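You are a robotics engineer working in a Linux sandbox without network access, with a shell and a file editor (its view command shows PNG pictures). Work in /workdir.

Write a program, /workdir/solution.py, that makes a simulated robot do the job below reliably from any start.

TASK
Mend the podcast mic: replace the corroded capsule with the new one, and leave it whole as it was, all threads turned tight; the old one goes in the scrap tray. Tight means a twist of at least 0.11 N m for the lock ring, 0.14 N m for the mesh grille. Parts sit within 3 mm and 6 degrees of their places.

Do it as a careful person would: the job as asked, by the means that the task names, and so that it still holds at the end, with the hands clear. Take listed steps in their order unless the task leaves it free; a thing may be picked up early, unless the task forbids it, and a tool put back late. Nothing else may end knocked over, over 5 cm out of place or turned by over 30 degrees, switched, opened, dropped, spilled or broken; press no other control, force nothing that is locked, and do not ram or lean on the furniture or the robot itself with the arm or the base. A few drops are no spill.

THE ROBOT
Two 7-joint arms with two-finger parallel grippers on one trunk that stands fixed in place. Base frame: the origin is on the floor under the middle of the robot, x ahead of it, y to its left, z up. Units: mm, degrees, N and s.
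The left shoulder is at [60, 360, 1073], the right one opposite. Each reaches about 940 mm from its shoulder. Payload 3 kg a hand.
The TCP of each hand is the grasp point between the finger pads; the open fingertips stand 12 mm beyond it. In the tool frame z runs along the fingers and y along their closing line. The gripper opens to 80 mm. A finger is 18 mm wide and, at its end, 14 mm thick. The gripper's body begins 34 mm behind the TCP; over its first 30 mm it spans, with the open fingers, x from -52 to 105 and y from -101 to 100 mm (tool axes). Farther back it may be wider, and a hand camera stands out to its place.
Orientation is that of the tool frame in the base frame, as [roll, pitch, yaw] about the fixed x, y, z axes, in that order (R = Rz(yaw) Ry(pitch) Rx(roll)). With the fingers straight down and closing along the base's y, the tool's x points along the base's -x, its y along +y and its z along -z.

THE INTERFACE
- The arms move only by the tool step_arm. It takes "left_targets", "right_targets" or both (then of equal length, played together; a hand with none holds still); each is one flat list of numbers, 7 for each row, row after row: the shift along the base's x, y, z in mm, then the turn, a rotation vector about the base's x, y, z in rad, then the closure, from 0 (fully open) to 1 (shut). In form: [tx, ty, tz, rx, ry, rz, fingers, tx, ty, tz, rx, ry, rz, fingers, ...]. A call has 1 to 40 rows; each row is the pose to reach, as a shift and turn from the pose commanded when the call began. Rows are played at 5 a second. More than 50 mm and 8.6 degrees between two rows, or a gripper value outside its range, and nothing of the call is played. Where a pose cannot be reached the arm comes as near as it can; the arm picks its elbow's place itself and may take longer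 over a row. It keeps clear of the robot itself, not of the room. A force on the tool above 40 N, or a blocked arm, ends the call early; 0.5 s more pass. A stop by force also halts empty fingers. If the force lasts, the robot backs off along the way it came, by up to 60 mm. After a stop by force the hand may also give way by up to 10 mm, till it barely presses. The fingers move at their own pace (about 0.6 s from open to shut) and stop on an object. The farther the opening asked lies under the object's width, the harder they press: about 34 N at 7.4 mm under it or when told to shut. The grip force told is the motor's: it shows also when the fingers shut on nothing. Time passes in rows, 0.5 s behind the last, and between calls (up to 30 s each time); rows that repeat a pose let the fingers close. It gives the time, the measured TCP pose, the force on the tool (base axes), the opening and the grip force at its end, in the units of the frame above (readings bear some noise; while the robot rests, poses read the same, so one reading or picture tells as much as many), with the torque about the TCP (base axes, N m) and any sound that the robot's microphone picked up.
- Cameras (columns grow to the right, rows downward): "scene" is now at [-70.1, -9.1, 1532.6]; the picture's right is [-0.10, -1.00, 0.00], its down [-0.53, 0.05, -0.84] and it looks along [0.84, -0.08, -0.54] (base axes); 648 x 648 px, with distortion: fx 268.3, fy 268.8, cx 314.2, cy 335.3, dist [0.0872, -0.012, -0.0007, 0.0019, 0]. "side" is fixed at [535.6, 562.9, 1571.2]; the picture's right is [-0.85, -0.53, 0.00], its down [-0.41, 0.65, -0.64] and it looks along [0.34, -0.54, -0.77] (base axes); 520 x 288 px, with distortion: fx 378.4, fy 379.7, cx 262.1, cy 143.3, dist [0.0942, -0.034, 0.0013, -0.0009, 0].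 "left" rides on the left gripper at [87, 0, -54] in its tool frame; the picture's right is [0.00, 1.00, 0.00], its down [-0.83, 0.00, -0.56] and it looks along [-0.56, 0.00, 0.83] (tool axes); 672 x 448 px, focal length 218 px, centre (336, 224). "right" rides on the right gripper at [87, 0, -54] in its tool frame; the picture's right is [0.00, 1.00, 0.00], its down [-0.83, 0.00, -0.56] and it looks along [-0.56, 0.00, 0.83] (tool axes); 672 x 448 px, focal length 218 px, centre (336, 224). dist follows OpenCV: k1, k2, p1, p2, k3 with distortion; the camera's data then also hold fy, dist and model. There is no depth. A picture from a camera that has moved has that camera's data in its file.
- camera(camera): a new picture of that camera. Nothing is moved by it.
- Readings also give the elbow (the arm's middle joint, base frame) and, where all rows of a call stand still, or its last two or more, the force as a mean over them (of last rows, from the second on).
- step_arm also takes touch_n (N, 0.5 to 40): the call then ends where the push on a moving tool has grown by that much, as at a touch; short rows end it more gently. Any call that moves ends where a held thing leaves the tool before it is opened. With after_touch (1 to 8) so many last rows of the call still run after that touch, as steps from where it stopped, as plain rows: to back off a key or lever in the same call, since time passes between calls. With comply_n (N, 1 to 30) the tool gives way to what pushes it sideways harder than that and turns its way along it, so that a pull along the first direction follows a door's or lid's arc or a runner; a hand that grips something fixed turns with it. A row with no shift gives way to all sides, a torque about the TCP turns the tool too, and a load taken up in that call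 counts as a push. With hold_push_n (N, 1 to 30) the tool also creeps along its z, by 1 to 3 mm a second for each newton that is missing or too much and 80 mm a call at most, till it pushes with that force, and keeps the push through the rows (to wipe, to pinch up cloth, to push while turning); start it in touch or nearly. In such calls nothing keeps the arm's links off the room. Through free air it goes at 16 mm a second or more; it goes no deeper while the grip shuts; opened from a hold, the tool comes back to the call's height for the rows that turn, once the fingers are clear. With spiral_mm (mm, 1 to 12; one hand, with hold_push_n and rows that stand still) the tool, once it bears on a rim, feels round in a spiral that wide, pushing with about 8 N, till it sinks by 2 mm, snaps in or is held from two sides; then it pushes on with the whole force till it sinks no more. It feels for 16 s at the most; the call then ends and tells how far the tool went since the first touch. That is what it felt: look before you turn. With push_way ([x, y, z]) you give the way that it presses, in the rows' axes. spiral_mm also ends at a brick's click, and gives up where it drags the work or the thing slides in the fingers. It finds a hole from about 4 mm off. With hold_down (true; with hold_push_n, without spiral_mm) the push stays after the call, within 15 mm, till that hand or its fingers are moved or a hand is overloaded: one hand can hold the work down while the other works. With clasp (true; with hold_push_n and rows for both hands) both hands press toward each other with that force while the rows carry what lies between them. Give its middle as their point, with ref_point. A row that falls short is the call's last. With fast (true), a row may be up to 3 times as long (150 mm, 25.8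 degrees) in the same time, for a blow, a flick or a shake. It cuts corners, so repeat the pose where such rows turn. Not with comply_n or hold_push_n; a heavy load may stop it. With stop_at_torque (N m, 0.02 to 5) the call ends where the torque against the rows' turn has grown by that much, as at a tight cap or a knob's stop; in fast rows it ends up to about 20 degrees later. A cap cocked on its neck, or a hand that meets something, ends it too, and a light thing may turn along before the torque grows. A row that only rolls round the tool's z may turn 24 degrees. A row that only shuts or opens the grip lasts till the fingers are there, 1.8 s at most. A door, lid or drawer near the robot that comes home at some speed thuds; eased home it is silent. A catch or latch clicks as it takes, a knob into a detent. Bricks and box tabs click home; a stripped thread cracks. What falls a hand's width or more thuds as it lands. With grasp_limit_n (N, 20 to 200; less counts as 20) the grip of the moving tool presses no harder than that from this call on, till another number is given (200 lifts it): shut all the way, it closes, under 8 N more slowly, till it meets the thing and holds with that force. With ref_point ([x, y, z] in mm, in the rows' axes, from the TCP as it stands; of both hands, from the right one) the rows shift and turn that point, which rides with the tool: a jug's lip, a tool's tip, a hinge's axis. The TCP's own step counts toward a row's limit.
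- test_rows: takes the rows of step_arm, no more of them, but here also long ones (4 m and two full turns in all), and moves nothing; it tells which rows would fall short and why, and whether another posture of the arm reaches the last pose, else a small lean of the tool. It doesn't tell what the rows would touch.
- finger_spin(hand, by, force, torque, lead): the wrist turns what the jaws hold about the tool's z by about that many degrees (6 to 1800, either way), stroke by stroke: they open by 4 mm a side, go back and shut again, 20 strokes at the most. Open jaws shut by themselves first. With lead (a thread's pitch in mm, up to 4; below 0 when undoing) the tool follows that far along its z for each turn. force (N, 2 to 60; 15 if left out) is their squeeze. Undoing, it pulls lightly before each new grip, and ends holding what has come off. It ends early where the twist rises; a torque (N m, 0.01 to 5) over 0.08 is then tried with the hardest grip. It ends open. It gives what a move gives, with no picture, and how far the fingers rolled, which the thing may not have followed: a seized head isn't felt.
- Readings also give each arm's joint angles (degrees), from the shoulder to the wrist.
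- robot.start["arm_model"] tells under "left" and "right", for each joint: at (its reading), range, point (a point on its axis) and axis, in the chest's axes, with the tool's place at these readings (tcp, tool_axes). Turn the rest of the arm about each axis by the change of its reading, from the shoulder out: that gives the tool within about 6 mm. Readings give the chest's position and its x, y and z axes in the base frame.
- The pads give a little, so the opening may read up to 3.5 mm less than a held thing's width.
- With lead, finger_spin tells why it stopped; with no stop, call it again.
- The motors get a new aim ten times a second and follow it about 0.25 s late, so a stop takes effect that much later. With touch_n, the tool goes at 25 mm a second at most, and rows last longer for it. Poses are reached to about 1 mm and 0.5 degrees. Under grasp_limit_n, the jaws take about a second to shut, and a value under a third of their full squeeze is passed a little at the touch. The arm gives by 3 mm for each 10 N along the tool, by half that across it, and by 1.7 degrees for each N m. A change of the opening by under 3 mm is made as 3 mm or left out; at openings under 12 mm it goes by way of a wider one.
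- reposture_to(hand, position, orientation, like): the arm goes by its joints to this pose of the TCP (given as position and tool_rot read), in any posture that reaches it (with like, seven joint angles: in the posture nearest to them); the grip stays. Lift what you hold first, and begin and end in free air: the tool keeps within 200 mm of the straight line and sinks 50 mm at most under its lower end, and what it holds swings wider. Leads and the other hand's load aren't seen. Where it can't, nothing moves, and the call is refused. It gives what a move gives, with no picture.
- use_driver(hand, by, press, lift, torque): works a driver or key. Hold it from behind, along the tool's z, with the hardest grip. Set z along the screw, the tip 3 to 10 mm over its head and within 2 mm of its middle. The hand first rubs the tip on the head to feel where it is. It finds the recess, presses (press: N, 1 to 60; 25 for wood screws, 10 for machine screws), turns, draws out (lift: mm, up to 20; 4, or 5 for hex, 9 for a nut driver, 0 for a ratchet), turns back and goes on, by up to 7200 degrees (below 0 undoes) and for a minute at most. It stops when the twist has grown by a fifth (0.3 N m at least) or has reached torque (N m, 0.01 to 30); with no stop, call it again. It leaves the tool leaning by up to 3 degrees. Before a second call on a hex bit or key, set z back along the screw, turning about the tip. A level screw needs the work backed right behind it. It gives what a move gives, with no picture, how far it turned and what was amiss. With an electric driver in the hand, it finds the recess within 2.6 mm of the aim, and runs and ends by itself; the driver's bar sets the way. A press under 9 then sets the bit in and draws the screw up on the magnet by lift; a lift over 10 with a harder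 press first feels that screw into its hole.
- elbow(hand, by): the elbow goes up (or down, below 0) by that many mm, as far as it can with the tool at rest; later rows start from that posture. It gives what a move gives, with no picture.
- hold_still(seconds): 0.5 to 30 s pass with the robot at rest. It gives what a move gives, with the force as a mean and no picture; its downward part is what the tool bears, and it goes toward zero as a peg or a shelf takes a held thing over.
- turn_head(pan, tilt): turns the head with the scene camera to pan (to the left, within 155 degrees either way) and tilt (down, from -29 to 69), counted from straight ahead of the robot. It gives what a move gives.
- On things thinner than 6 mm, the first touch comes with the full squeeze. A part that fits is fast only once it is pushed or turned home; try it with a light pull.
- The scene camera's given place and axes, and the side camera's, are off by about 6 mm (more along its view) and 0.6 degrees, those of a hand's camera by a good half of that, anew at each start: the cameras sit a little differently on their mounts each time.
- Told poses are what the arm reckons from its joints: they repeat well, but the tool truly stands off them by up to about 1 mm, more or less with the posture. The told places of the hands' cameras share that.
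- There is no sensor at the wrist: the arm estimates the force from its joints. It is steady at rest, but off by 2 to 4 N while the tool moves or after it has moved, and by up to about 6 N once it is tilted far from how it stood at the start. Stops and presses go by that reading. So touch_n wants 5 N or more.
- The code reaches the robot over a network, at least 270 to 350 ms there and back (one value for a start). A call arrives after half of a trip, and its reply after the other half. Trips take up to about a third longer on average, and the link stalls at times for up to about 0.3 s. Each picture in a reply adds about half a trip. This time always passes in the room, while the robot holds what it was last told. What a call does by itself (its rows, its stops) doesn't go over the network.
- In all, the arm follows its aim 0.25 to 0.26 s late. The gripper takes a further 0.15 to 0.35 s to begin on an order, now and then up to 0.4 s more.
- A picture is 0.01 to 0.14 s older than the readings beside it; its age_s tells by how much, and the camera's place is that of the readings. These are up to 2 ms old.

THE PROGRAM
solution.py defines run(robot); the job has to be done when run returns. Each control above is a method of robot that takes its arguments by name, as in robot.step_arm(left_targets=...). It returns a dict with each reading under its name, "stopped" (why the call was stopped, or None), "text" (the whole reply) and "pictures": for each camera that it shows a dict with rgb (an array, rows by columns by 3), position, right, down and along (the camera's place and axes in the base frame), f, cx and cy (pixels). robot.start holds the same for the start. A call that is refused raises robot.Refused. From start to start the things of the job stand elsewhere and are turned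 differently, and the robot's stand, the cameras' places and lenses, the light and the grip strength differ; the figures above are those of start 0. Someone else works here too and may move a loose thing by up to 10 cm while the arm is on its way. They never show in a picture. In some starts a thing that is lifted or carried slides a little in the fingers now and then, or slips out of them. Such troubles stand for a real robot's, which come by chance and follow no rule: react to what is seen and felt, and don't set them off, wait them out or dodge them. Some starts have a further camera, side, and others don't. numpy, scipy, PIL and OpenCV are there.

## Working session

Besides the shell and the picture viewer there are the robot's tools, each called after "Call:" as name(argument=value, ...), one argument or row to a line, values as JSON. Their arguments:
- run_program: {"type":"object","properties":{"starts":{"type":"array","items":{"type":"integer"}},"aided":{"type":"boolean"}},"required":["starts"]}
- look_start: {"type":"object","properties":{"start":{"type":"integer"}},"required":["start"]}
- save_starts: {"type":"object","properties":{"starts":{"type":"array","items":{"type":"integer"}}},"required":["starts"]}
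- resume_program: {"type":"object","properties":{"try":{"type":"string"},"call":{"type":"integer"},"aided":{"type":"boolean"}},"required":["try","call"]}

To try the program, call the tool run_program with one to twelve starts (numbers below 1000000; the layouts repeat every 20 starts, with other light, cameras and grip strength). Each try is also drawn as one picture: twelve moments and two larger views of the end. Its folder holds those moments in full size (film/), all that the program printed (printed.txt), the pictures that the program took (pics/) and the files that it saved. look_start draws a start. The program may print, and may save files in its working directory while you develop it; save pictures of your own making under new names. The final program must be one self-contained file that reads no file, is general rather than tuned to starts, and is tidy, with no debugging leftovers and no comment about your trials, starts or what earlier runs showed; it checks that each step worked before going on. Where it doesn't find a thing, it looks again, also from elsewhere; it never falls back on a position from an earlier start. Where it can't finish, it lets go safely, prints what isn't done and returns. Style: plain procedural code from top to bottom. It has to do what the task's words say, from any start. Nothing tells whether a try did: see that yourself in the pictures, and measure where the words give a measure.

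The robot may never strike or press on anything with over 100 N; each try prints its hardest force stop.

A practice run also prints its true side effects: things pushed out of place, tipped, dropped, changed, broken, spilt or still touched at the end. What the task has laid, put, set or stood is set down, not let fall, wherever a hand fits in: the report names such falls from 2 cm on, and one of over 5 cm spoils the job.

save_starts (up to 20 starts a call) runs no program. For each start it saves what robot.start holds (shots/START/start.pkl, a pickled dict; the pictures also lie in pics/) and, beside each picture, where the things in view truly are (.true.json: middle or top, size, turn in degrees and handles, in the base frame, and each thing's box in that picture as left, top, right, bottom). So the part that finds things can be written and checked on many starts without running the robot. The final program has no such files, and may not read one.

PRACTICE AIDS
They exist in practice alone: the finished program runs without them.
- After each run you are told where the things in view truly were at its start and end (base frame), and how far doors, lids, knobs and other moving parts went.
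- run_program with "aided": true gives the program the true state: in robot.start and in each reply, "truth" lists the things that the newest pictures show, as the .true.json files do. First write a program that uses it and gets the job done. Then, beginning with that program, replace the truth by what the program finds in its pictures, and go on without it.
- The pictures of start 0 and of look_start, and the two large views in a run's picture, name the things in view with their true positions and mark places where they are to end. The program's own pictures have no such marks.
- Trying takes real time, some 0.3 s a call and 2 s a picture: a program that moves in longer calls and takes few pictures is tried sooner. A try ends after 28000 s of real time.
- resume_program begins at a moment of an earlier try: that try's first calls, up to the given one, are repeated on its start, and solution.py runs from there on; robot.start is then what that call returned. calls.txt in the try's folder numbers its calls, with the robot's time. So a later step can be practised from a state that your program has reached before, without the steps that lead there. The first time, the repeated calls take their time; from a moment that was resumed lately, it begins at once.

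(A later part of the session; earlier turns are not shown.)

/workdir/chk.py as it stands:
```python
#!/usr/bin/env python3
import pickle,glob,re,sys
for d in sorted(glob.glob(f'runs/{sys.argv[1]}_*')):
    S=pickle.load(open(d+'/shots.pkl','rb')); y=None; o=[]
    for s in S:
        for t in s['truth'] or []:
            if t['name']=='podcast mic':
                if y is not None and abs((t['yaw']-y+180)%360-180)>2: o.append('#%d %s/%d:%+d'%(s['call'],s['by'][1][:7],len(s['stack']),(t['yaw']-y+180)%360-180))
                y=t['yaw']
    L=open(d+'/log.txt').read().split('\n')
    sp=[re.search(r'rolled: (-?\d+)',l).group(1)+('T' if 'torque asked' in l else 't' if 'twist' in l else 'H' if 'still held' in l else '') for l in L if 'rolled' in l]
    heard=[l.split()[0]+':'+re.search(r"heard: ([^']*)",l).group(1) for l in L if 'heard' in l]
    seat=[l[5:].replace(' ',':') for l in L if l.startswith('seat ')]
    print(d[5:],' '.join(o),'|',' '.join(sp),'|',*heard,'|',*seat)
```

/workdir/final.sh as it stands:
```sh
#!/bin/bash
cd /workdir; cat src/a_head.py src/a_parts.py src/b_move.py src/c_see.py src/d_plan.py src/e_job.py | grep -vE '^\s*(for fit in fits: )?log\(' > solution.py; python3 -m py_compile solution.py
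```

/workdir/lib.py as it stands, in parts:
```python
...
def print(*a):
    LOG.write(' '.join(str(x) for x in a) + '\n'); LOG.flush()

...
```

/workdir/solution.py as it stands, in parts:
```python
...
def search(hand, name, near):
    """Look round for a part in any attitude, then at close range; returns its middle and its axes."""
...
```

Call:
run_program(
  starts=[60,62,64,65,66,67,69,73,75,79],
  aided=true,
)

```text
start 60: the program ran to its end; ended at 1089 s after 399 calls; force stops 0; side effects: none; picture: runs/060_start60/film.png
truly, at the start (base frame, mm): podcast mic middle [829.0, 137.0, 768.0], turned -48.0 degrees; new capsule middle [844.0, 271.0, 757.0], turned 54.0 degrees; pop liner middle [829.0, 137.0, 816.0], turned -48.0 degrees; lock ring middle [829.0, 137.0, 795.0], turned -48.0 degrees; mesh grille middle [829.0, 137.0, 808.0], turned -48.0 degrees; pod scrap top [860.0, -30.0, 744.0], turned -90.0 degrees; scrap tray middle [860.0, -30.0, 754.0], turned -90.0 degrees; pink keycap middle [750.0, 462.0, 746.0], turned -90.0 degrees; cream keycap middle [725.0, 510.0, 746.0], turned -90.0 degrees; cream keycap middle [800.0, 462.0, 746.0], turned -90.0 degrees; pink keycap middle [775.0, 510.0, 746.0], turned -90.0 degrees; cream keycap middle [850.0, 462.0, 746.0], turned -90.0 degrees; cream keycap middle [825.0, 510.0, 746.0], turned -90.0 degrees
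truly, at the end (base frame, mm): podcast mic middle [829.0, 137.0, 768.0], turned -52.0 degrees; new capsule middle [829.0, 136.0, 803.0], turned 29.0 degrees; pop liner middle [829.0, 137.0, 816.0], turned -51.0 degrees; lock ring middle [829.0, 137.0, 795.0], turned -133.0 degrees; mesh grille middle [829.0, 137.0, 808.0], turned -69.0 degrees; corroded capsule middle [858.0, -30.0, 761.0], turned 40.0 degrees; pod scrap top [860.0, -30.0, 744.0], turned -90.0 degrees
Setback: the corroded capsule is not standing where it was
The mic is mended.

start 62: the program ran to its end; ended at 1002 s after 329 calls; force stops 0; side effects: none; picture: runs/060_start62/film.png
truly, at the start (base frame, mm): podcast mic middle [759.0, 85.0, 768.0], turned -73.0 degrees; new capsule middle [884.0, 78.0, 757.0], turned 177.0 degrees; pop liner middle [759.0, 85.0, 816.0], turned -73.0 degrees; lock ring middle [759.0, 85.0, 795.0], turned -73.0 degrees; mesh grille middle [759.0, 85.0, 808.0], turned -73.0 degrees; pod scrap top [810.0, -80.0, 744.0], turned -90.0 degrees; scrap tray middle [810.0, -80.0, 754.0], turned -90.0 degrees; pink keycap middle [700.0, 412.0, 746.0], turned -90.0 degrees; cream keycap middle [675.0, 460.0, 746.0], turned -90.0 degrees; cream keycap middle [750.0, 412.0, 746.0], turned -90.0 degrees; pink keycap middle [725.0, 460.0, 746.0], turned -90.0 degrees; cream keycap middle [800.0, 412.0, 746.0], turned -90.0 degrees; cream keycap middle [775.0, 460.0, 746.0], turned -90.0 degrees; black knob middle [670.0, 565.0, 748.0], turned -90.0 degrees; teal keycap middle [825.0, 460.0, 746.0], turned -90.0 degrees
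truly, at the end (base frame, mm): podcast mic middle [757.0, 85.0, 768.0], turned -92.0 degrees; new capsule middle [756.0, 85.0, 803.0], turned -176.0 degrees; pop liner middle [757.0, 85.0, 816.0], turned -83.0 degrees; lock ring middle [757.0, 85.0, 795.0], turned -88.0 degrees; mesh grille middle [757.0, 85.0, 808.0], turned -79.0 degrees; corroded capsule middle [811.0, -79.0, 761.0], turned -84.0 degrees; pod scrap top [810.0, -80.0, 744.0], turned -90.0 degrees; cream keycap middle [675.0, 460.0, 746.0], turned -90.0 degrees; black knob middle [670.0, 565.0, 748.0], turned -90.0 degrees; pink keycap middle [700.0, 412.0, 746.0], turned -90.0 degrees; pink keycap middle [725.0, 460.0, 746.0], turned -90.0 degrees; black knob middle [670.0, 620.0, 748.0], turned -90.0 degrees; cream keycap middle [750.0, 412.0, 746.0], turned -90.0 degrees; cream keycap middle [775.0, 460.0, 746.0], turned -90.0 degrees
The mic is mended.

start 64: the program ran to its end; ended at 891 s after 278 calls; force stops 0; side effects: none; picture: runs/060_start64/film.png
truly, at the start (base frame, mm): podcast mic middle [764.0, 191.0, 768.0], turned -101.0 degrees; new capsule middle [787.0, 62.0, 757.0], turned -7.0 degrees; pop liner middle [764.0, 191.0, 816.0], turned -101.0 degrees; lock ring middle [764.0, 191.0, 795.0], turned -101.0 degrees; mesh grille middle [764.0, 191.0, 808.0], turned -101.0 degrees; pod scrap top [810.0, -30.0, 744.0], turned -90.0 degrees; pink keycap middle [700.0, 462.0, 746.0], turned -90.0 degrees; cream keycap middle [675.0, 510.0, 746.0], turned -90.0 degrees; cream keycap middle [750.0, 462.0, 746.0], turned -90.0 degrees; pink keycap middle [725.0, 510.0, 746.0], turned -90.0 degrees; cream keycap middle [775.0, 510.0, 746.0], turned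 -90.0 degrees; cream keycap middle [800.0, 462.0, 746.0], turned -90.0 degrees; black knob middle [670.0, 615.0, 748.0], turned -90.0 degrees; teal keycap middle [825.0, 510.0, 746.0], turned -90.0 degrees; black knob middle [670.0, 670.0, 748.0], turned -90.0 degrees; scrap tray middle [810.0, -30.0, 754.0], turned -90.0 degrees
truly, at the end (base frame, mm): podcast mic middle [763.0, 193.0, 768.0], turned -110.0 degrees; new capsule middle [763.0, 193.0, 803.0], turned -83.0 degrees; pop liner middle [764.0, 193.0, 816.0], turned -109.0 degrees; lock ring middle [763.0, 193.0, 795.0], turned -122.0 degrees; mesh grille middle [763.0, 193.0, 808.0], turned -104.0 degrees; corroded capsule middle [810.0, -28.0, 761.0], turned -115.0 degrees; pod scrap top [810.0, -30.0, 744.0], turned -90.0 degrees; cream keycap middle [675.0, 510.0, 746.0], turned -90.0 degrees; pink keycap middle [700.0, 462.0, 746.0], turned -90.0 degrees; black knob middle [670.0, 615.0, 748.0], turned -90.0 degrees; pink keycap middle [725.0, 510.0, 746.0], turned -90.0 degrees; cream keycap middle [750.0, 462.0, 746.0], turned -90.0 degrees; black knob middle [670.0, 670.0, 748.0], turned -90.0 degrees; cream keycap middle [775.0, 510.0, 746.0], turned -90.0 degrees
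The mic is mended.

start 65: the program ran to its end; ended at 1033 s after 352 calls; force stops 0; side effects: none; picture: runs/060_start65/film.png
truly, at the start (base frame, mm): podcast mic middle [731.0, 110.0, 768.0], turned -45.0 degrees; new capsule middle [810.0, 275.0, 757.0], turned 118.0 degrees; pop liner middle [731.0, 110.0, 816.0], turned -45.0 degrees; lock ring middle [731.0, 110.0, 795.0], turned -45.0 degrees; mesh grille middle [731.0, 110.0, 808.0], turned -45.0 degrees; pod scrap top [810.0, -80.0, 744.0], turned -90.0 degrees; pink keycap middle [700.0, 412.0, 746.0], turned -90.0 degrees; cream keycap middle [675.0, 460.0, 746.0], turned -90.0 degrees; pink keycap middle [725.0, 460.0, 746.0], turned -90.0 degrees; cream keycap middle [750.0, 412.0, 746.0], turned -90.0 degrees; black knob middle [670.0, 565.0, 748.0], turned -90.0 degrees; cream keycap middle [775.0, 460.0, 746.0], turned -90.0 degrees; cream keycap middle [800.0, 412.0, 746.0], turned -90.0 degrees
truly, at the end (base frame, mm): podcast mic middle [730.0, 110.0, 768.0], turned -49.0 degrees; new capsule middle [730.0, 110.0, 803.0], turned 91.0 degrees; pop liner middle [730.0, 110.0, 816.0], turned -46.0 degrees; lock ring middle [730.0, 110.0, 795.0], turned -50.0 degrees; mesh grille middle [730.0, 110.0, 808.0], turned -46.0 degrees; corroded capsule middle [810.0, -79.0, 761.0], turned -59.0 degrees; pod scrap top [810.0, -80.0, 744.0], turned -90.0 degrees; cream keycap middle [675.0, 460.0, 746.0], turned -90.0 degrees; black knob middle [670.0, 565.0, 748.0], turned -90.0 degrees; pink keycap middle [700.0, 412.0, 746.0], turned -90.0 degrees; pink keycap middle [725.0, 460.0, 746.0], turned -90.0 degrees; black knob middle [670.0, 620.0, 748.0], turned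 -90.0 degrees; cream keycap middle [750.0, 412.0, 746.0], turned -90.0 degrees; cream keycap middle [775.0, 460.0, 746.0], turned -90.0 degrees
Setback: the corroded capsule could not be gripped
Setback: the new capsule is not standing where it was
The mic is mended.

start 66: the program ran to its end; ended at 943 s after 322 calls; force stops 0; side effects: none; picture: runs/060_start66/film.png
truly, at the start (base frame, mm): podcast mic middle [805.0, 57.0, 768.0], turned -48.0 degrees; new capsule middle [762.0, 240.0, 757.0], turned -17.0 degrees; pop liner middle [805.0, 57.0, 816.0], turned -48.0 degrees; lock ring middle [805.0, 57.0, 795.0], turned -48.0 degrees; mesh grille middle [805.0, 57.0, 808.0], turned -48.0 degrees; pod scrap top [860.0, -130.0, 744.0], turned -90.0 degrees; cream keycap middle [725.0, 410.0, 746.0], turned -90.0 degrees; pink keycap middle [750.0, 362.0, 746.0], turned -90.0 degrees; pink keycap middle [775.0, 410.0, 746.0], turned -90.0 degrees; black knob middle [720.0, 515.0, 748.0], turned -90.0 degrees; cream keycap middle [800.0, 362.0, 746.0], turned -90.0 degrees; cream keycap middle [825.0, 410.0, 746.0], turned -90.0 degrees; black knob middle [720.0, 570.0, 748.0], turned -90.0 degrees; cream keycap middle [850.0, 362.0, 746.0], turned -90.0 degrees; teal keycap middle [875.0, 410.0, 746.0], turned -90.0 degrees; scrap tray middle [860.0, -130.0, 754.0], turned -90.0 degrees
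truly, at the end (base frame, mm): podcast mic middle [805.0, 57.0, 768.0], turned -61.0 degrees; new capsule middle [805.0, 57.0, 803.0], turned -72.0 degrees; pop liner middle [806.0, 57.0, 816.0], turned -50.0 degrees; lock ring middle [805.0, 57.0, 795.0], turned -55.0 degrees; mesh grille middle [805.0, 57.0, 808.0], turned -51.0 degrees; corroded capsule middle [858.0, -133.0, 761.0], turned -63.0 degrees; pod scrap top [860.0, -130.0, 744.0], turned -90.0 degrees; cream keycap middle [725.0, 410.0, 746.0], turned -90.0 degrees; black knob middle [720.0, 515.0, 748.0], turned -90.0 degrees; black knob middle [720.0, 570.0, 748.0], turned -90.0 degrees; pink keycap middle [750.0, 362.0, 746.0], turned -90.0 degrees; pink keycap middle [775.0, 410.0, 746.0], turned -90.0 degrees
The mic is mended.

start 67: the program ran to its end; ended at 999 s after 345 calls; force stops 0; side effects: none; picture: runs/060_start67/film.png
truly, at the start (base frame, mm): podcast mic middle [809.0, -107.0, 768.0], turned -126.0 degrees; new capsule middle [807.0, 79.0, 757.0], turned -21.0 degrees; pop liner middle [809.0, -107.0, 816.0], turned -126.0 degrees; lock ring middle [809.0, -107.0, 795.0], turned -126.0 degrees; mesh grille middle [809.0, -107.0, 808.0], turned -126.0 degrees; pod scrap top [810.0, -280.0, 744.0], turned -90.0 degrees; scrap tray middle [810.0, -280.0, 754.0], turned -90.0 degrees; pink keycap middle [700.0, 212.0, 746.0], turned -90.0 degrees; cream keycap middle [675.0, 260.0, 746.0], turned -90.0 degrees; cream keycap middle [750.0, 212.0, 746.0], turned -90.0 degrees; pink keycap middle [725.0, 260.0, 746.0], turned -90.0 degrees; cream keycap middle [775.0, 260.0, 746.0], turned -90.0 degrees; cream keycap middle [800.0, 212.0, 746.0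], turned -90.0 degrees; black knob middle [670.0, 365.0, 748.0], turned -90.0 degrees; teal keycap middle [825.0, 260.0, 746.0], turned -90.0 degrees; black knob middle [670.0, 420.0, 748.0], turned -90.0 degrees
truly, at the end (base frame, mm): podcast mic middle [810.0, -107.0, 768.0], turned -137.0 degrees; new capsule middle [809.0, -107.0, 803.0], turned -74.0 degrees; pop liner middle [810.0, -107.0, 816.0], turned -134.0 degrees; lock ring middle [810.0, -107.0, 795.0], turned 20.0 degrees; mesh grille middle [810.0, -107.0, 808.0], turned 51.0 degrees; corroded capsule middle [809.0, -282.0, 761.0], turned -139.0 degrees; pod scrap top [811.0, -280.0, 744.0], turned -90.0 degrees; black knob middle [670.0, 420.0, 748.0], turned -90.0 degrees; black knob middle [670.0, 365.0, 748.0], turned -90.0 degrees; cream keycap middle [675.0, 260.0, 746.0], turned -90.0 degrees; keypad base middle [760.0, 465.0, 757.0], turned -90.0 degrees; pink keycap middle [725.0, 260.0, 746.0], turned -90.0 degrees; pink keycap middle [700.0, 212.0, 746.0], turned -90.0 degrees
The mic is mended.

start 69: the program ran to its end; ended at 1047 s after 353 calls; force stops 0; side effects: none; picture: runs/060_start69/film.png
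truly, at the start (base frame, mm): podcast mic middle [746.0, 3.0, 768.0], turned -68.0 degrees; new capsule middle [666.0, 191.0, 757.0], turned -140.0 degrees; pop liner middle [746.0, 3.0, 816.0], turned -68.0 degrees; lock ring middle [746.0, 3.0, 795.0], turned -68.0 degrees; mesh grille middle [746.0, 3.0, 808.0], turned -68.0 degrees; pod scrap top [810.0, -180.0, 744.0], turned -90.0 degrees; scrap tray middle [810.0, -180.0, 754.0], turned -90.0 degrees; pink keycap middle [700.0, 312.0, 746.0], turned -90.0 degrees; cream keycap middle [675.0, 360.0, 746.0], turned -90.0 degrees; pink keycap middle [725.0, 360.0, 746.0], turned -90.0 degrees; cream keycap middle [750.0, 312.0, 746.0], turned -90.0 degrees; black knob middle [670.0, 465.0, 748.0], turned -90.0 degrees; cream keycap middle [775.0, 360.0, 746.0], turned -90.0 degrees; cream keycap middle [800.0, 312.0, 746.0], turned -90.0 degrees
truly, at the end (base frame, mm): podcast mic middle [739.0, 5.0, 768.0], turned -102.0 degrees; new capsule middle [739.0, 5.0, 803.0], turned 146.0 degrees; pop liner middle [740.0, 5.0, 816.0], turned -83.0 degrees; lock ring middle [739.0, 5.0, 795.0], turned -168.0 degrees; mesh grille middle [739.0, 5.0, 808.0], turned -85.0 degrees; corroded capsule middle [809.0, -177.0, 761.0], turned -82.0 degrees; pod scrap top [810.0, -180.0, 744.0], turned -90.0 degrees; black knob middle [670.0, 465.0, 748.0], turned -90.0 degrees; black knob middle [670.0, 520.0, 748.0], turned -90.0 degrees; cream keycap middle [675.0, 360.0, 746.0], turned -90.0 degrees; pink keycap middle [700.0, 312.0, 746.0], turned -90.0 degrees; pink keycap middle [725.0, 360.0, 746.0], turned -90.0 degrees; cream keycap middle [750.0, 312.0, 746.0], turned -90.0 degrees; keypad base middle [760.0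, 565.0, 757.0], turned -90.0 degrees; cream keycap middle [775.0, 360.0, 746.0], turned -90.0 degrees
Setback: the mesh grille does not go onto the mic
The mic is mended.

start 73: the program ran to its end; ended at 950 s after 320 calls; force stops 0; side effects: none; picture: runs/060_start73/film.png
truly, at the start (base frame, mm): podcast mic middle [736.0, -43.0, 768.0], turned -107.0 degrees; new capsule middle [699.0, 155.0, 757.0], turned -11.0 degrees; pop liner middle [736.0, -43.0, 816.0], turned -107.0 degrees; lock ring middle [736.0, -43.0, 795.0], turned -107.0 degrees; mesh grille middle [736.0, -43.0, 808.0], turned -107.0 degrees; pod scrap top [810.0, -180.0, 744.0], turned -90.0 degrees; pink keycap middle [700.0, 312.0, 746.0], turned -90.0 degrees; scrap tray middle [810.0, -180.0, 754.0], turned -90.0 degrees; cream keycap middle [675.0, 360.0, 746.0], turned -90.0 degrees; cream keycap middle [750.0, 312.0, 746.0], turned -90.0 degrees; pink keycap middle [725.0, 360.0, 746.0], turned -90.0 degrees; black knob middle [670.0, 465.0, 748.0], turned -90.0 degrees; cream keycap middle [775.0, 360.0, 746.0], turned -90.0 degrees; cream keycap middle [800.0, 312.0, 746.0], turned -90.0 degrees; black knob middle [670.0, 520.0, 748.0], turned -90.0 degrees
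truly, at the end (base frame, mm): podcast mic middle [736.0, -46.0, 768.0], turned -124.0 degrees; new capsule middle [736.0, -46.0, 803.0], turned -108.0 degrees; pop liner middle [737.0, -47.0, 816.0], turned -39.0 degrees; lock ring middle [736.0, -46.0, 795.0], turned 53.0 degrees; mesh grille middle [736.0, -46.0, 808.0], turned 63.0 degrees; corroded capsule middle [812.0, -179.0, 761.0], turned -119.0 degrees; pod scrap top [810.0, -180.0, 744.0], turned -90.0 degrees; black knob middle [670.0, 465.0, 748.0], turned -90.0 degrees; black knob middle [670.0, 520.0, 748.0], turned -90.0 degrees; cream keycap middle [675.0, 360.0, 746.0], turned -90.0 degrees; pink keycap middle [700.0, 312.0, 746.0], turned -90.0 degrees; pink keycap middle [725.0, 360.0, 746.0], turned -90.0 degrees; cream keycap middle [750.0, 312.0, 746.0], turned -90.0 degrees; keypad base middle [760.0, 565.0, 757.0], turned -90.0 degrees; cream keycap middle [775.0, 360.0, 746.0], turned -90.0 degrees
The mic is mended.

start 75: the program ran to its end; ended at 885 s after 278 calls; force stops 0; side effects: none; picture: runs/060_start75/film.png
truly, at the start (base frame, mm): podcast mic middle [812.0, 205.0, 768.0], turned -125.0 degrees; new capsule middle [708.0, 394.0, 757.0], turned -107.0 degrees; pop liner middle [812.0, 205.0, 816.0], turned -125.0 degrees; mesh grille middle [812.0, 205.0, 808.0], turned -125.0 degrees; pod scrap top [860.0, 20.0, 744.0], turned -90.0 degrees
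truly, at the end (base frame, mm): podcast mic middle [810.0, 205.0, 768.0], turned -137.0 degrees; new capsule middle [809.0, 205.0, 803.0], turned -135.0 degrees; pop liner middle [810.0, 204.0, 816.0], turned -129.0 degrees; lock ring middle [810.0, 205.0, 795.0], turned -135.0 degrees; mesh grille middle [810.0, 205.0, 808.0], turned -129.0 degrees; corroded capsule middle [863.0, 22.0, 761.0], turned -136.0 degrees; pod scrap top [860.0, 20.0, 744.0], turned -90.0 degrees; cream keycap middle [725.0, 560.0, 746.0], turned -90.0 degrees; pink keycap middle [750.0, 512.0, 746.0], turned -90.0 degrees; pink keycap middle [775.0, 560.0, 746.0], turned -90.0 degrees; black knob middle [720.0, 665.0, 748.0], turned -90.0 degrees
The mic is mended.

start 79: the program ran to its end; ended at 1030 s after 354 calls; force stops 0; side effects: none; picture: runs/060_start79/film.png
truly, at the start (base frame, mm): podcast mic middle [801.0, 115.0, 768.0], turned -98.0 degrees; new capsule middle [716.0, 219.0, 757.0], turned -35.0 degrees; pop liner middle [801.0, 115.0, 816.0], turned -98.0 degrees; lock ring middle [801.0, 115.0, 795.0], turned -98.0 degrees; mesh grille middle [801.0, 115.0, 808.0], turned -98.0 degrees; pod scrap top [810.0, -80.0, 744.0], turned -90.0 degrees; cream keycap middle [675.0, 460.0, 746.0], turned -90.0 degrees; pink keycap middle [700.0, 412.0, 746.0], turned -90.0 degrees; pink keycap middle [725.0, 460.0, 746.0], turned -90.0 degrees; cream keycap middle [750.0, 412.0, 746.0], turned -90.0 degrees; black knob middle [670.0, 565.0, 748.0], turned -90.0 degrees; cream keycap middle [775.0, 460.0, 746.0], turned -90.0 degrees; cream keycap middle [800.0, 412.0, 746.0], turned -90.0 degrees; black knob middle [670.0, 620.0, 748.0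], turned -90.0 degrees; teal keycap middle [825.0, 460.0, 746.0], turned -90.0 degrees; scrap tray middle [810.0, -80.0, 754.0], turned -90.0 degrees
truly, at the end (base frame, mm): podcast mic middle [800.0, 116.0, 768.0], turned -116.0 degrees; new capsule middle [800.0, 116.0, 803.0], turned -100.0 degrees; pop liner middle [800.0, 117.0, 816.0], turned -107.0 degrees; lock ring middle [800.0, 116.0, 795.0], turned -113.0 degrees; mesh grille middle [800.0, 116.0, 808.0], turned -105.0 degrees; corroded capsule middle [812.0, -80.0, 761.0], turned -76.0 degrees; pod scrap top [810.0, -80.0, 744.0], turned -90.0 degrees; cream keycap middle [675.0, 460.0, 746.0], turned -90.0 degrees; black knob middle [670.0, 565.0, 748.0], turned -90.0 degrees; pink keycap middle [700.0, 412.0, 746.0], turned -90.0 degrees; pink keycap middle [725.0, 460.0, 746.0], turned -90.0 degrees; black knob middle [670.0, 620.0, 748.0], turned -90.0 degrees; cream keycap middle [750.0, 412.0, 746.0], turned -90.0 degrees; cream keycap middle [775.0, 460.0, 746.0], turned -90.0 degrees
Setback: the new capsule is not standing where it was
The mic is mended.
```

```bash
cd /workdir; for d in runs/060_*; do echo $d $(grep NIP $d/log.txt | sed 's/NIP //; s/ring //; s/grille //' | tr '\n' '|'); done; ./chk.py 060; ./LL 060_start65 . | grep -B32 -A3 "could not be gripped" | cut -c1-170
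```

```text
runs/060_start60 mic -42 rel -79|mic -45 rel -81|mic -45 rel -81 after|mic -47 rel -16|mic -53 rel -16|mic -53 rel -16 after|
runs/060_start62 mic -78 rel 7|mic -81 rel 4|mic -81 rel 4 after|mic -89 rel 16|mic -92 rel 13|mic -92 rel 13 after|
runs/060_start64 mic -105 rel -11|mic -109 rel -13|mic -109 rel -12 after|mic -109 rel 10|mic -110 rel 5|mic -110 rel 6 after|
runs/060_start65 mic -45 rel 2|mic -48 rel -1|mic -48 rel -1 after|mic -48 rel 8|mic -49 rel 2|mic -49 rel 3 after|
runs/060_start66 mic -55 rel 8|mic -59 rel 6|mic -59 rel 6 after|mic -59 rel 14|mic -61 rel 10|mic -61 rel 10 after|
runs/060_start67 mic -126 rel 159|mic -129 rel 157|mic -129 rel 157 after|mic -134 rel -169|mic -137 rel -172|mic -137 rel -172 after|
runs/060_start69 mic -84 rel -66|mic -89 rel -66|mic -89 rel -66 after|mic -98 rel 19|mic -102 rel 17|mic -102 rel 17 after|
runs/060_start73 mic -113 rel 176|mic -119 rel 177|mic -119 rel 177 after|mic -119 rel -171|mic -124 rel -173|mic -124 rel -173 after|
runs/060_start75 mic -131 rel 4|mic -134 rel 2|mic -134 rel 2 after|mic -135 rel 12|mic -137 rel 9|mic -137 rel 8 after|
runs/060_start79 mic -104 rel 5|mic -108 rel 4|mic -108 rel 4 after|mic -113 rel 14|mic -116 rel 11|mic -116 rel 11 after|
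060_start60 #77 lift_of/4:+4 #124 lift_of/2:+9 #309 screw_t/2:-6 #311 screw_t/2:-3 #375 screw_t/4:-6 | -720 -350H -720 -350 -60 1040 60 21T 0T 1040 21T 1T | | new:-0.3 ring:0.2 liner:0.5 grille:0.3
060_start62 #249 screw_t/2:-6 #251 screw_t/2:-3 #317 screw_t/4:-8 #319 screw_t/4:-3 | -720 -350H -720 -350H 1040 22T 2T 1040 32T 0T | | new:4.2 new:-0.2 ring:-0.6 liner:1.1 grille:-0.1
060_start64 #202 screw_t/2:-4 #204 screw_t/2:-4 | -720 -350 -720 -350H 1040 22T 0T 1040 21T 1T | | new:10.9 new:0.8 ring:-0.1 liner:0.7 grille:-0.1
060_start65 #278 screw_t/2:-3 | -720 -350H -720 -350H 1040 22T 1T 1040 21T 1T | | new:-0.5 ring:0.1 liner:0.2 grille:0.1
060_start66 #232 screw_t/2:-5 #234 screw_t/2:-4 | -720 -350 -720 -350H 1040 32T 1T 1040 21T 1T | | new:0.1 ring:0.2 liner:0.3 grille:-0.1
060_start67 #256 screw_t/2:-3 #319 screw_t/4:-4 #321 screw_t/4:-3 | -720 -350H -720 -350 1010 30 31T 1T 1010 30 31T 1T | | new:-0.4 ring:-0.1 liner:0.5 grille:-0.1
060_start69 #223 screw_t/2:-16 #225 screw_t/2:-5 #341 screw_t/4:-7 #343 screw_t/4:-4 | -720 -350H -720 -350H 1040 22T 15 2T 1040 31T 0T | | new:-0.2 ring:0.3 liner:0.2 grille:52.8 grille:4.0 grille:3.9 grille:0.5
060_start73 #243 screw_t/2:-6 #245 screw_t/2:-6 #310 screw_t/4:-5 | -720 -350H -720 -350H 1010 30 22T 1T 1010 30 21T 0T | | new:-0.3 ring:0.0 liner:0.3 grille:-0.1
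060_start75 #201 screw_t/2:-6 #203 screw_t/2:-3 | -720 -350H -720 -350H 1040 32T 1T 1040 31T 1T | | new:0.2 ring:0.0 liner:0.8 grille:-0.1
060_start79 #277 screw_t/2:-8 #279 screw_t/2:-4 #342 screw_t/4:-5 #344 screw_t/4:-3 | -720 -350H -720 -350H 1040 22T 1T 1040 31T 0T | | new:-0.4 ring:0.8 liner:-0.2 grille:-0.1
#112 402.9 travel<carry<put_aside l [731,110.5,858.5] [-179.9,-0.1,-179.1] F [0.6,-0.5,-1] Mz -0.0 gap 36.4 e1244 j 1 85 22
#113 407.1 travel<carry<put_aside l [654.8,-94.5,773.4] [179.9,-0.1,127.7] F [1.1,0.3,-0.4] Mz -0.1 gap 36.4 e1161 j 11 70 -8
#114 lower<set_dow l[655.4,-95.2,752.2] y128 F[0.3,0.4,1] M-0.0 g36.4 ["STOP 14t
#115 412.2 let_go<let_go<set_down l [655.5,-95.2,752.2] [179.9,-0.1,127.7] F [0.4,0.4,0.9] Mz 0.0 gap 50.3 e1146 j 11 68 -8
#116 413.8 let_go<let_go<set_down l [654.9,-94.7,802.1] [179.9,-0.1,127.7] F [0.3,-0.9,-0.4] Mz -0.0 gap 50.3 e1179 j 11 72 -8
#117 cam29 l in_place<put_aside
   loc ring 12 [655.5,-95.7,739.3] score 0.72 err [0.5,0.3]
#118 415.8 travel<park<grasp l [655.2,-94.7,899.5] [179.9,-0.1,127.8] F [1,-1,0] Mz -0.0 gap 50.3 e1226 j 13 72 -9
#119 416.8 travel<park<grasp l [655.1,-95.1,899.7] [179.9,-0.1,127.7] F [1.2,-0.7,0.8] Mz -0.0 gap 50.3 e1224 j 13 72 -9
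#120 418.4 travel<park<grasp l [655.1,-94.7,1027.9] [179.9,-0.1,127.7] F [0.2,0,0.4] Mz -0.0 gap 50.3 e1256 j 14 64 -10
#121 423.3 travel<park<grasp l [549.8,179.7,1027.8] [-179.9,0.3,154.7] F [1.3,-0.6,0.4] Mz -0.0 gap 50.3 e1390 j 7 127 -5
#122 427.9 travel<park<grasp l [450,440.8,1028] [-179.9,0,179.9] F [1.4,-1,0.2] Mz -0.0 gap 50.3 e1396 j -8 149 -8
#123 432.7 travel<calibrate<grasp r [578,-172.9,979] [179.6,0.2,-162.7] F [0.9,-0.7,2.4] Mz -0.1 gap 79.9 e1376 j -2 124 1
#124 437.5 travel<calibrate<grasp r [706.1,93.6,928.9] [179.6,0.1,-145.2] F [1.6,0.8,2.8] Mz 0.0 gap 79.9 e1175 j 4 50 1
#125 cam30 r calibrate<grasp
   loc mic 125 [731.7,107.5,739.3] score 0.75 err [0.7,-3.5]
#126 443.1 travel<calibrate<grasp r [709.3,92.8,894.9] [179.6,0.2,-1.6] F [0.9,1.6,1.3] Mz 0.1 gap 79.9 e1149 j 23 48 -136
#127 444.5 travel<calibrate<grasp r [710.4,92.1,889.1] [179.5,0.1,20.1] F [0.6,0.6,4.7] Mz 0.1 gap 79.9 e1147 j 25 49 -157
#128 cam31 r calibrate<grasp
   loc mic 25 [733.8,114.6,739.3] score 0.73 err [2.8,3.6]
#129 446.1 travel<calibrate<grasp r [709.9,92.9,898.5] [179.5,0.1,19.9] F [-1.2,-0.7,1.7] Mz 0.0 gap 79.9 e1149 j 26 48 -156
#130 450.9 travel<calibrate<grasp r [708.6,94.6,899.8] [179.7,0.3,-124.3] F [1.5,0.5,2.3] Mz 0.1 gap 79.9 e1160 j 6 50 -18
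#131 454.6 travel<calibrate<grasp r [706.6,95.5,899.4] [179.8,0.2,134.7] F [-0.5,0.1,0.6] Mz 0.0 gap 79.9 e1163 j -7 51 78
#132 cam32 r calibrate<grasp
   loc mic 25 [728.6,111.3,739.3] score 0.72 err [-2.4,0.3]
#133 459.8 travel<calibrate<grasp r [707.2,96.3,874.7] [179.6,0,-85] F [-0.3,0.1,1.5] Mz 0.1 gap 79.9 e1146 j 13 49 -55
#134 cam33 r calibrate<grasp
   loc mic 25 [735.2,109.4,739.3] score 0.75 err [4.2,-1.6]
   loc mic 4 [732.4,111.3,739.3] score 0.75 err [1.4,0.3]
   loc mic 4 [732.4,111.2,739.3] score 0.73 err [1.4,0.2]
   loc mic 4 [732.3,111.3,739.3] score 0.74 err [1.3,0.3]
   loc mic 4 [732.4,111.3,739.3] score 0.75 err [1.4,0.3]
TROUBLE the corroded capsule could not be gripped
#135 461.5 recover r [707.1,96.6,874.8] [179.6,0,-85.2] F [0,0.2,2.2] Mz 0.1 gap 79.9 e1146 j 13 49 -55
#136 462.9 travel<views_round<search r [707.6,96.3,929] [179.8,0.1,-84.7] F [1.4,0.2,3.2] Mz 0.0 gap 79.9 e1163 j 13 47 -56
#137 466.7 travel<views_round<search r [701.9,90.5,930.1] [179.5,0,25.3] F [0.7,1.2,1.8] Mz 0.1 gap 79.9 e1176 j 28 53 -161
```

```bash
cd /workdir && ./final.sh && cp solution.py final_061.py && python3 - <<'EOF'
import ast,re
s=open('solution.py').read(); t=ast.parse(s)
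names=[n.id for n in ast.walk(t) if isinstance(n,ast.Name) and isinstance(n.ctx,ast.Load)]
top=[n.name for n in t.body if isinstance(n,(ast.FunctionDef,ast.ClassDef))]+[x.id for n in t.body if isinstance(n,ast.Assign) for tg in n.targets for x in ast.walk(tg) if isinstance(x,ast.Name)]
top+=[a.asname or a.name for n in t.body if isinstance(n,(ast.Import,ast.ImportFrom)) for a in n.names]
print('unused',[x for x in top if x not in names])
import builtins
for f in [n for n in t.body if isinstance(n,ast.FunctionDef)]:
    st={n.id for n in ast.walk(f) if isinstance(n,ast.Name) and isinstance(n.ctx,ast.Store)}|{a.arg for a in ast.walk(f) if isinstance(a,ast.arg)}|{n.name for n in ast.walk(f) if isinstance(n,(ast.FunctionDef,ast.ExceptHandler)) and n is not f}
    ld={n.id for n in ast.walk(f) if isinstance(n,ast.Name) and isinstance(n.ctx,ast.Load)}
    if st-ld-{'_'}: print(f.name,'unused locals',st-ld-{'_'})
    if ld-st-set(top)-set(dir(builtins)): print(f.name,'UNDEFINED',ld-st-set(top)-set(dir(builtins)))
print('longest',max(map(len,s.split('\n'))), 'lines',s.count('\n'))
print([l.strip() for l in s.split('\n') if re.search(r'truth|_TRUE|_rel\(|open\(|pickle|[^.]log\(|print\(',l)])
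EOF
grep -n "^\s*#" solution.py | cut -c1-150 | tail -32
```

```text
unused ['run']
locate_tray unused locals {'count'}
press_home unused locals {'name'}
longest 131 lines 1429
['print("Setback:", trouble)', 'print("Not done: " + "; ".join(undone()) if undone() else "The mic is mended.")']
34:# Each thing is round, and heights count from its foot.
35:#   shape: cylinders (radius, from, to)
36:#   rims:  circles (radius, height, face: +1 top, -1 bottom, 0 side, whether all of it shows as an edge)
37:#   skin:  a colour and the band that has it (radius, from, to)
38:#   seat:  the height of its foot on the mic; gap: the opening that holds it
39:#   grip:  the TCP's height on it where it stands; hold: the TCP's distance above its middle where it lies
40:#   faint: the least contrast of its edges; sure: the likeness from which it counts as seen
76:# ---------------------------------------------------------------- moving
252:# ---------------------------------------------------------------- seeing
612:# ---------------------------------------------------------------- planning
638:    # One picture can take grey furniture beside the desk for more desk, so its ends go by most pictures.
644:    # Whatever hides the desk behind it, or stands beside it, may rise as steeply as a leaflet on a stand.
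721:        # Someone may have moved the mic, and a lost part may stand anywhere, even on top of it.
728:    # An empty hand goes up first and from there on only down. A load stays low for as long as it can.
886:# ---------------------------------------------------------------- finding the things
892:        # The hand that leads the way goes first, so that the two keep apart.
1032:# ---------------------------------------------------------------- handling the parts
1106:        # A touch well above the ground counts only once it is felt there again.
1161:# ---------------------------------------------------------------- the steps of the job
1186:        # Pressed on the desk, the mic stays put while the thread is loosened.
1225:    # A part that stops too high but does not lift off again is in place, and has slid in the fingers.
1251:        # Pressed on the desk, the mic does not turn along.
1258:            # A last nip for good measure. No longer pressed, the mic gives way before the thread can strip.
```

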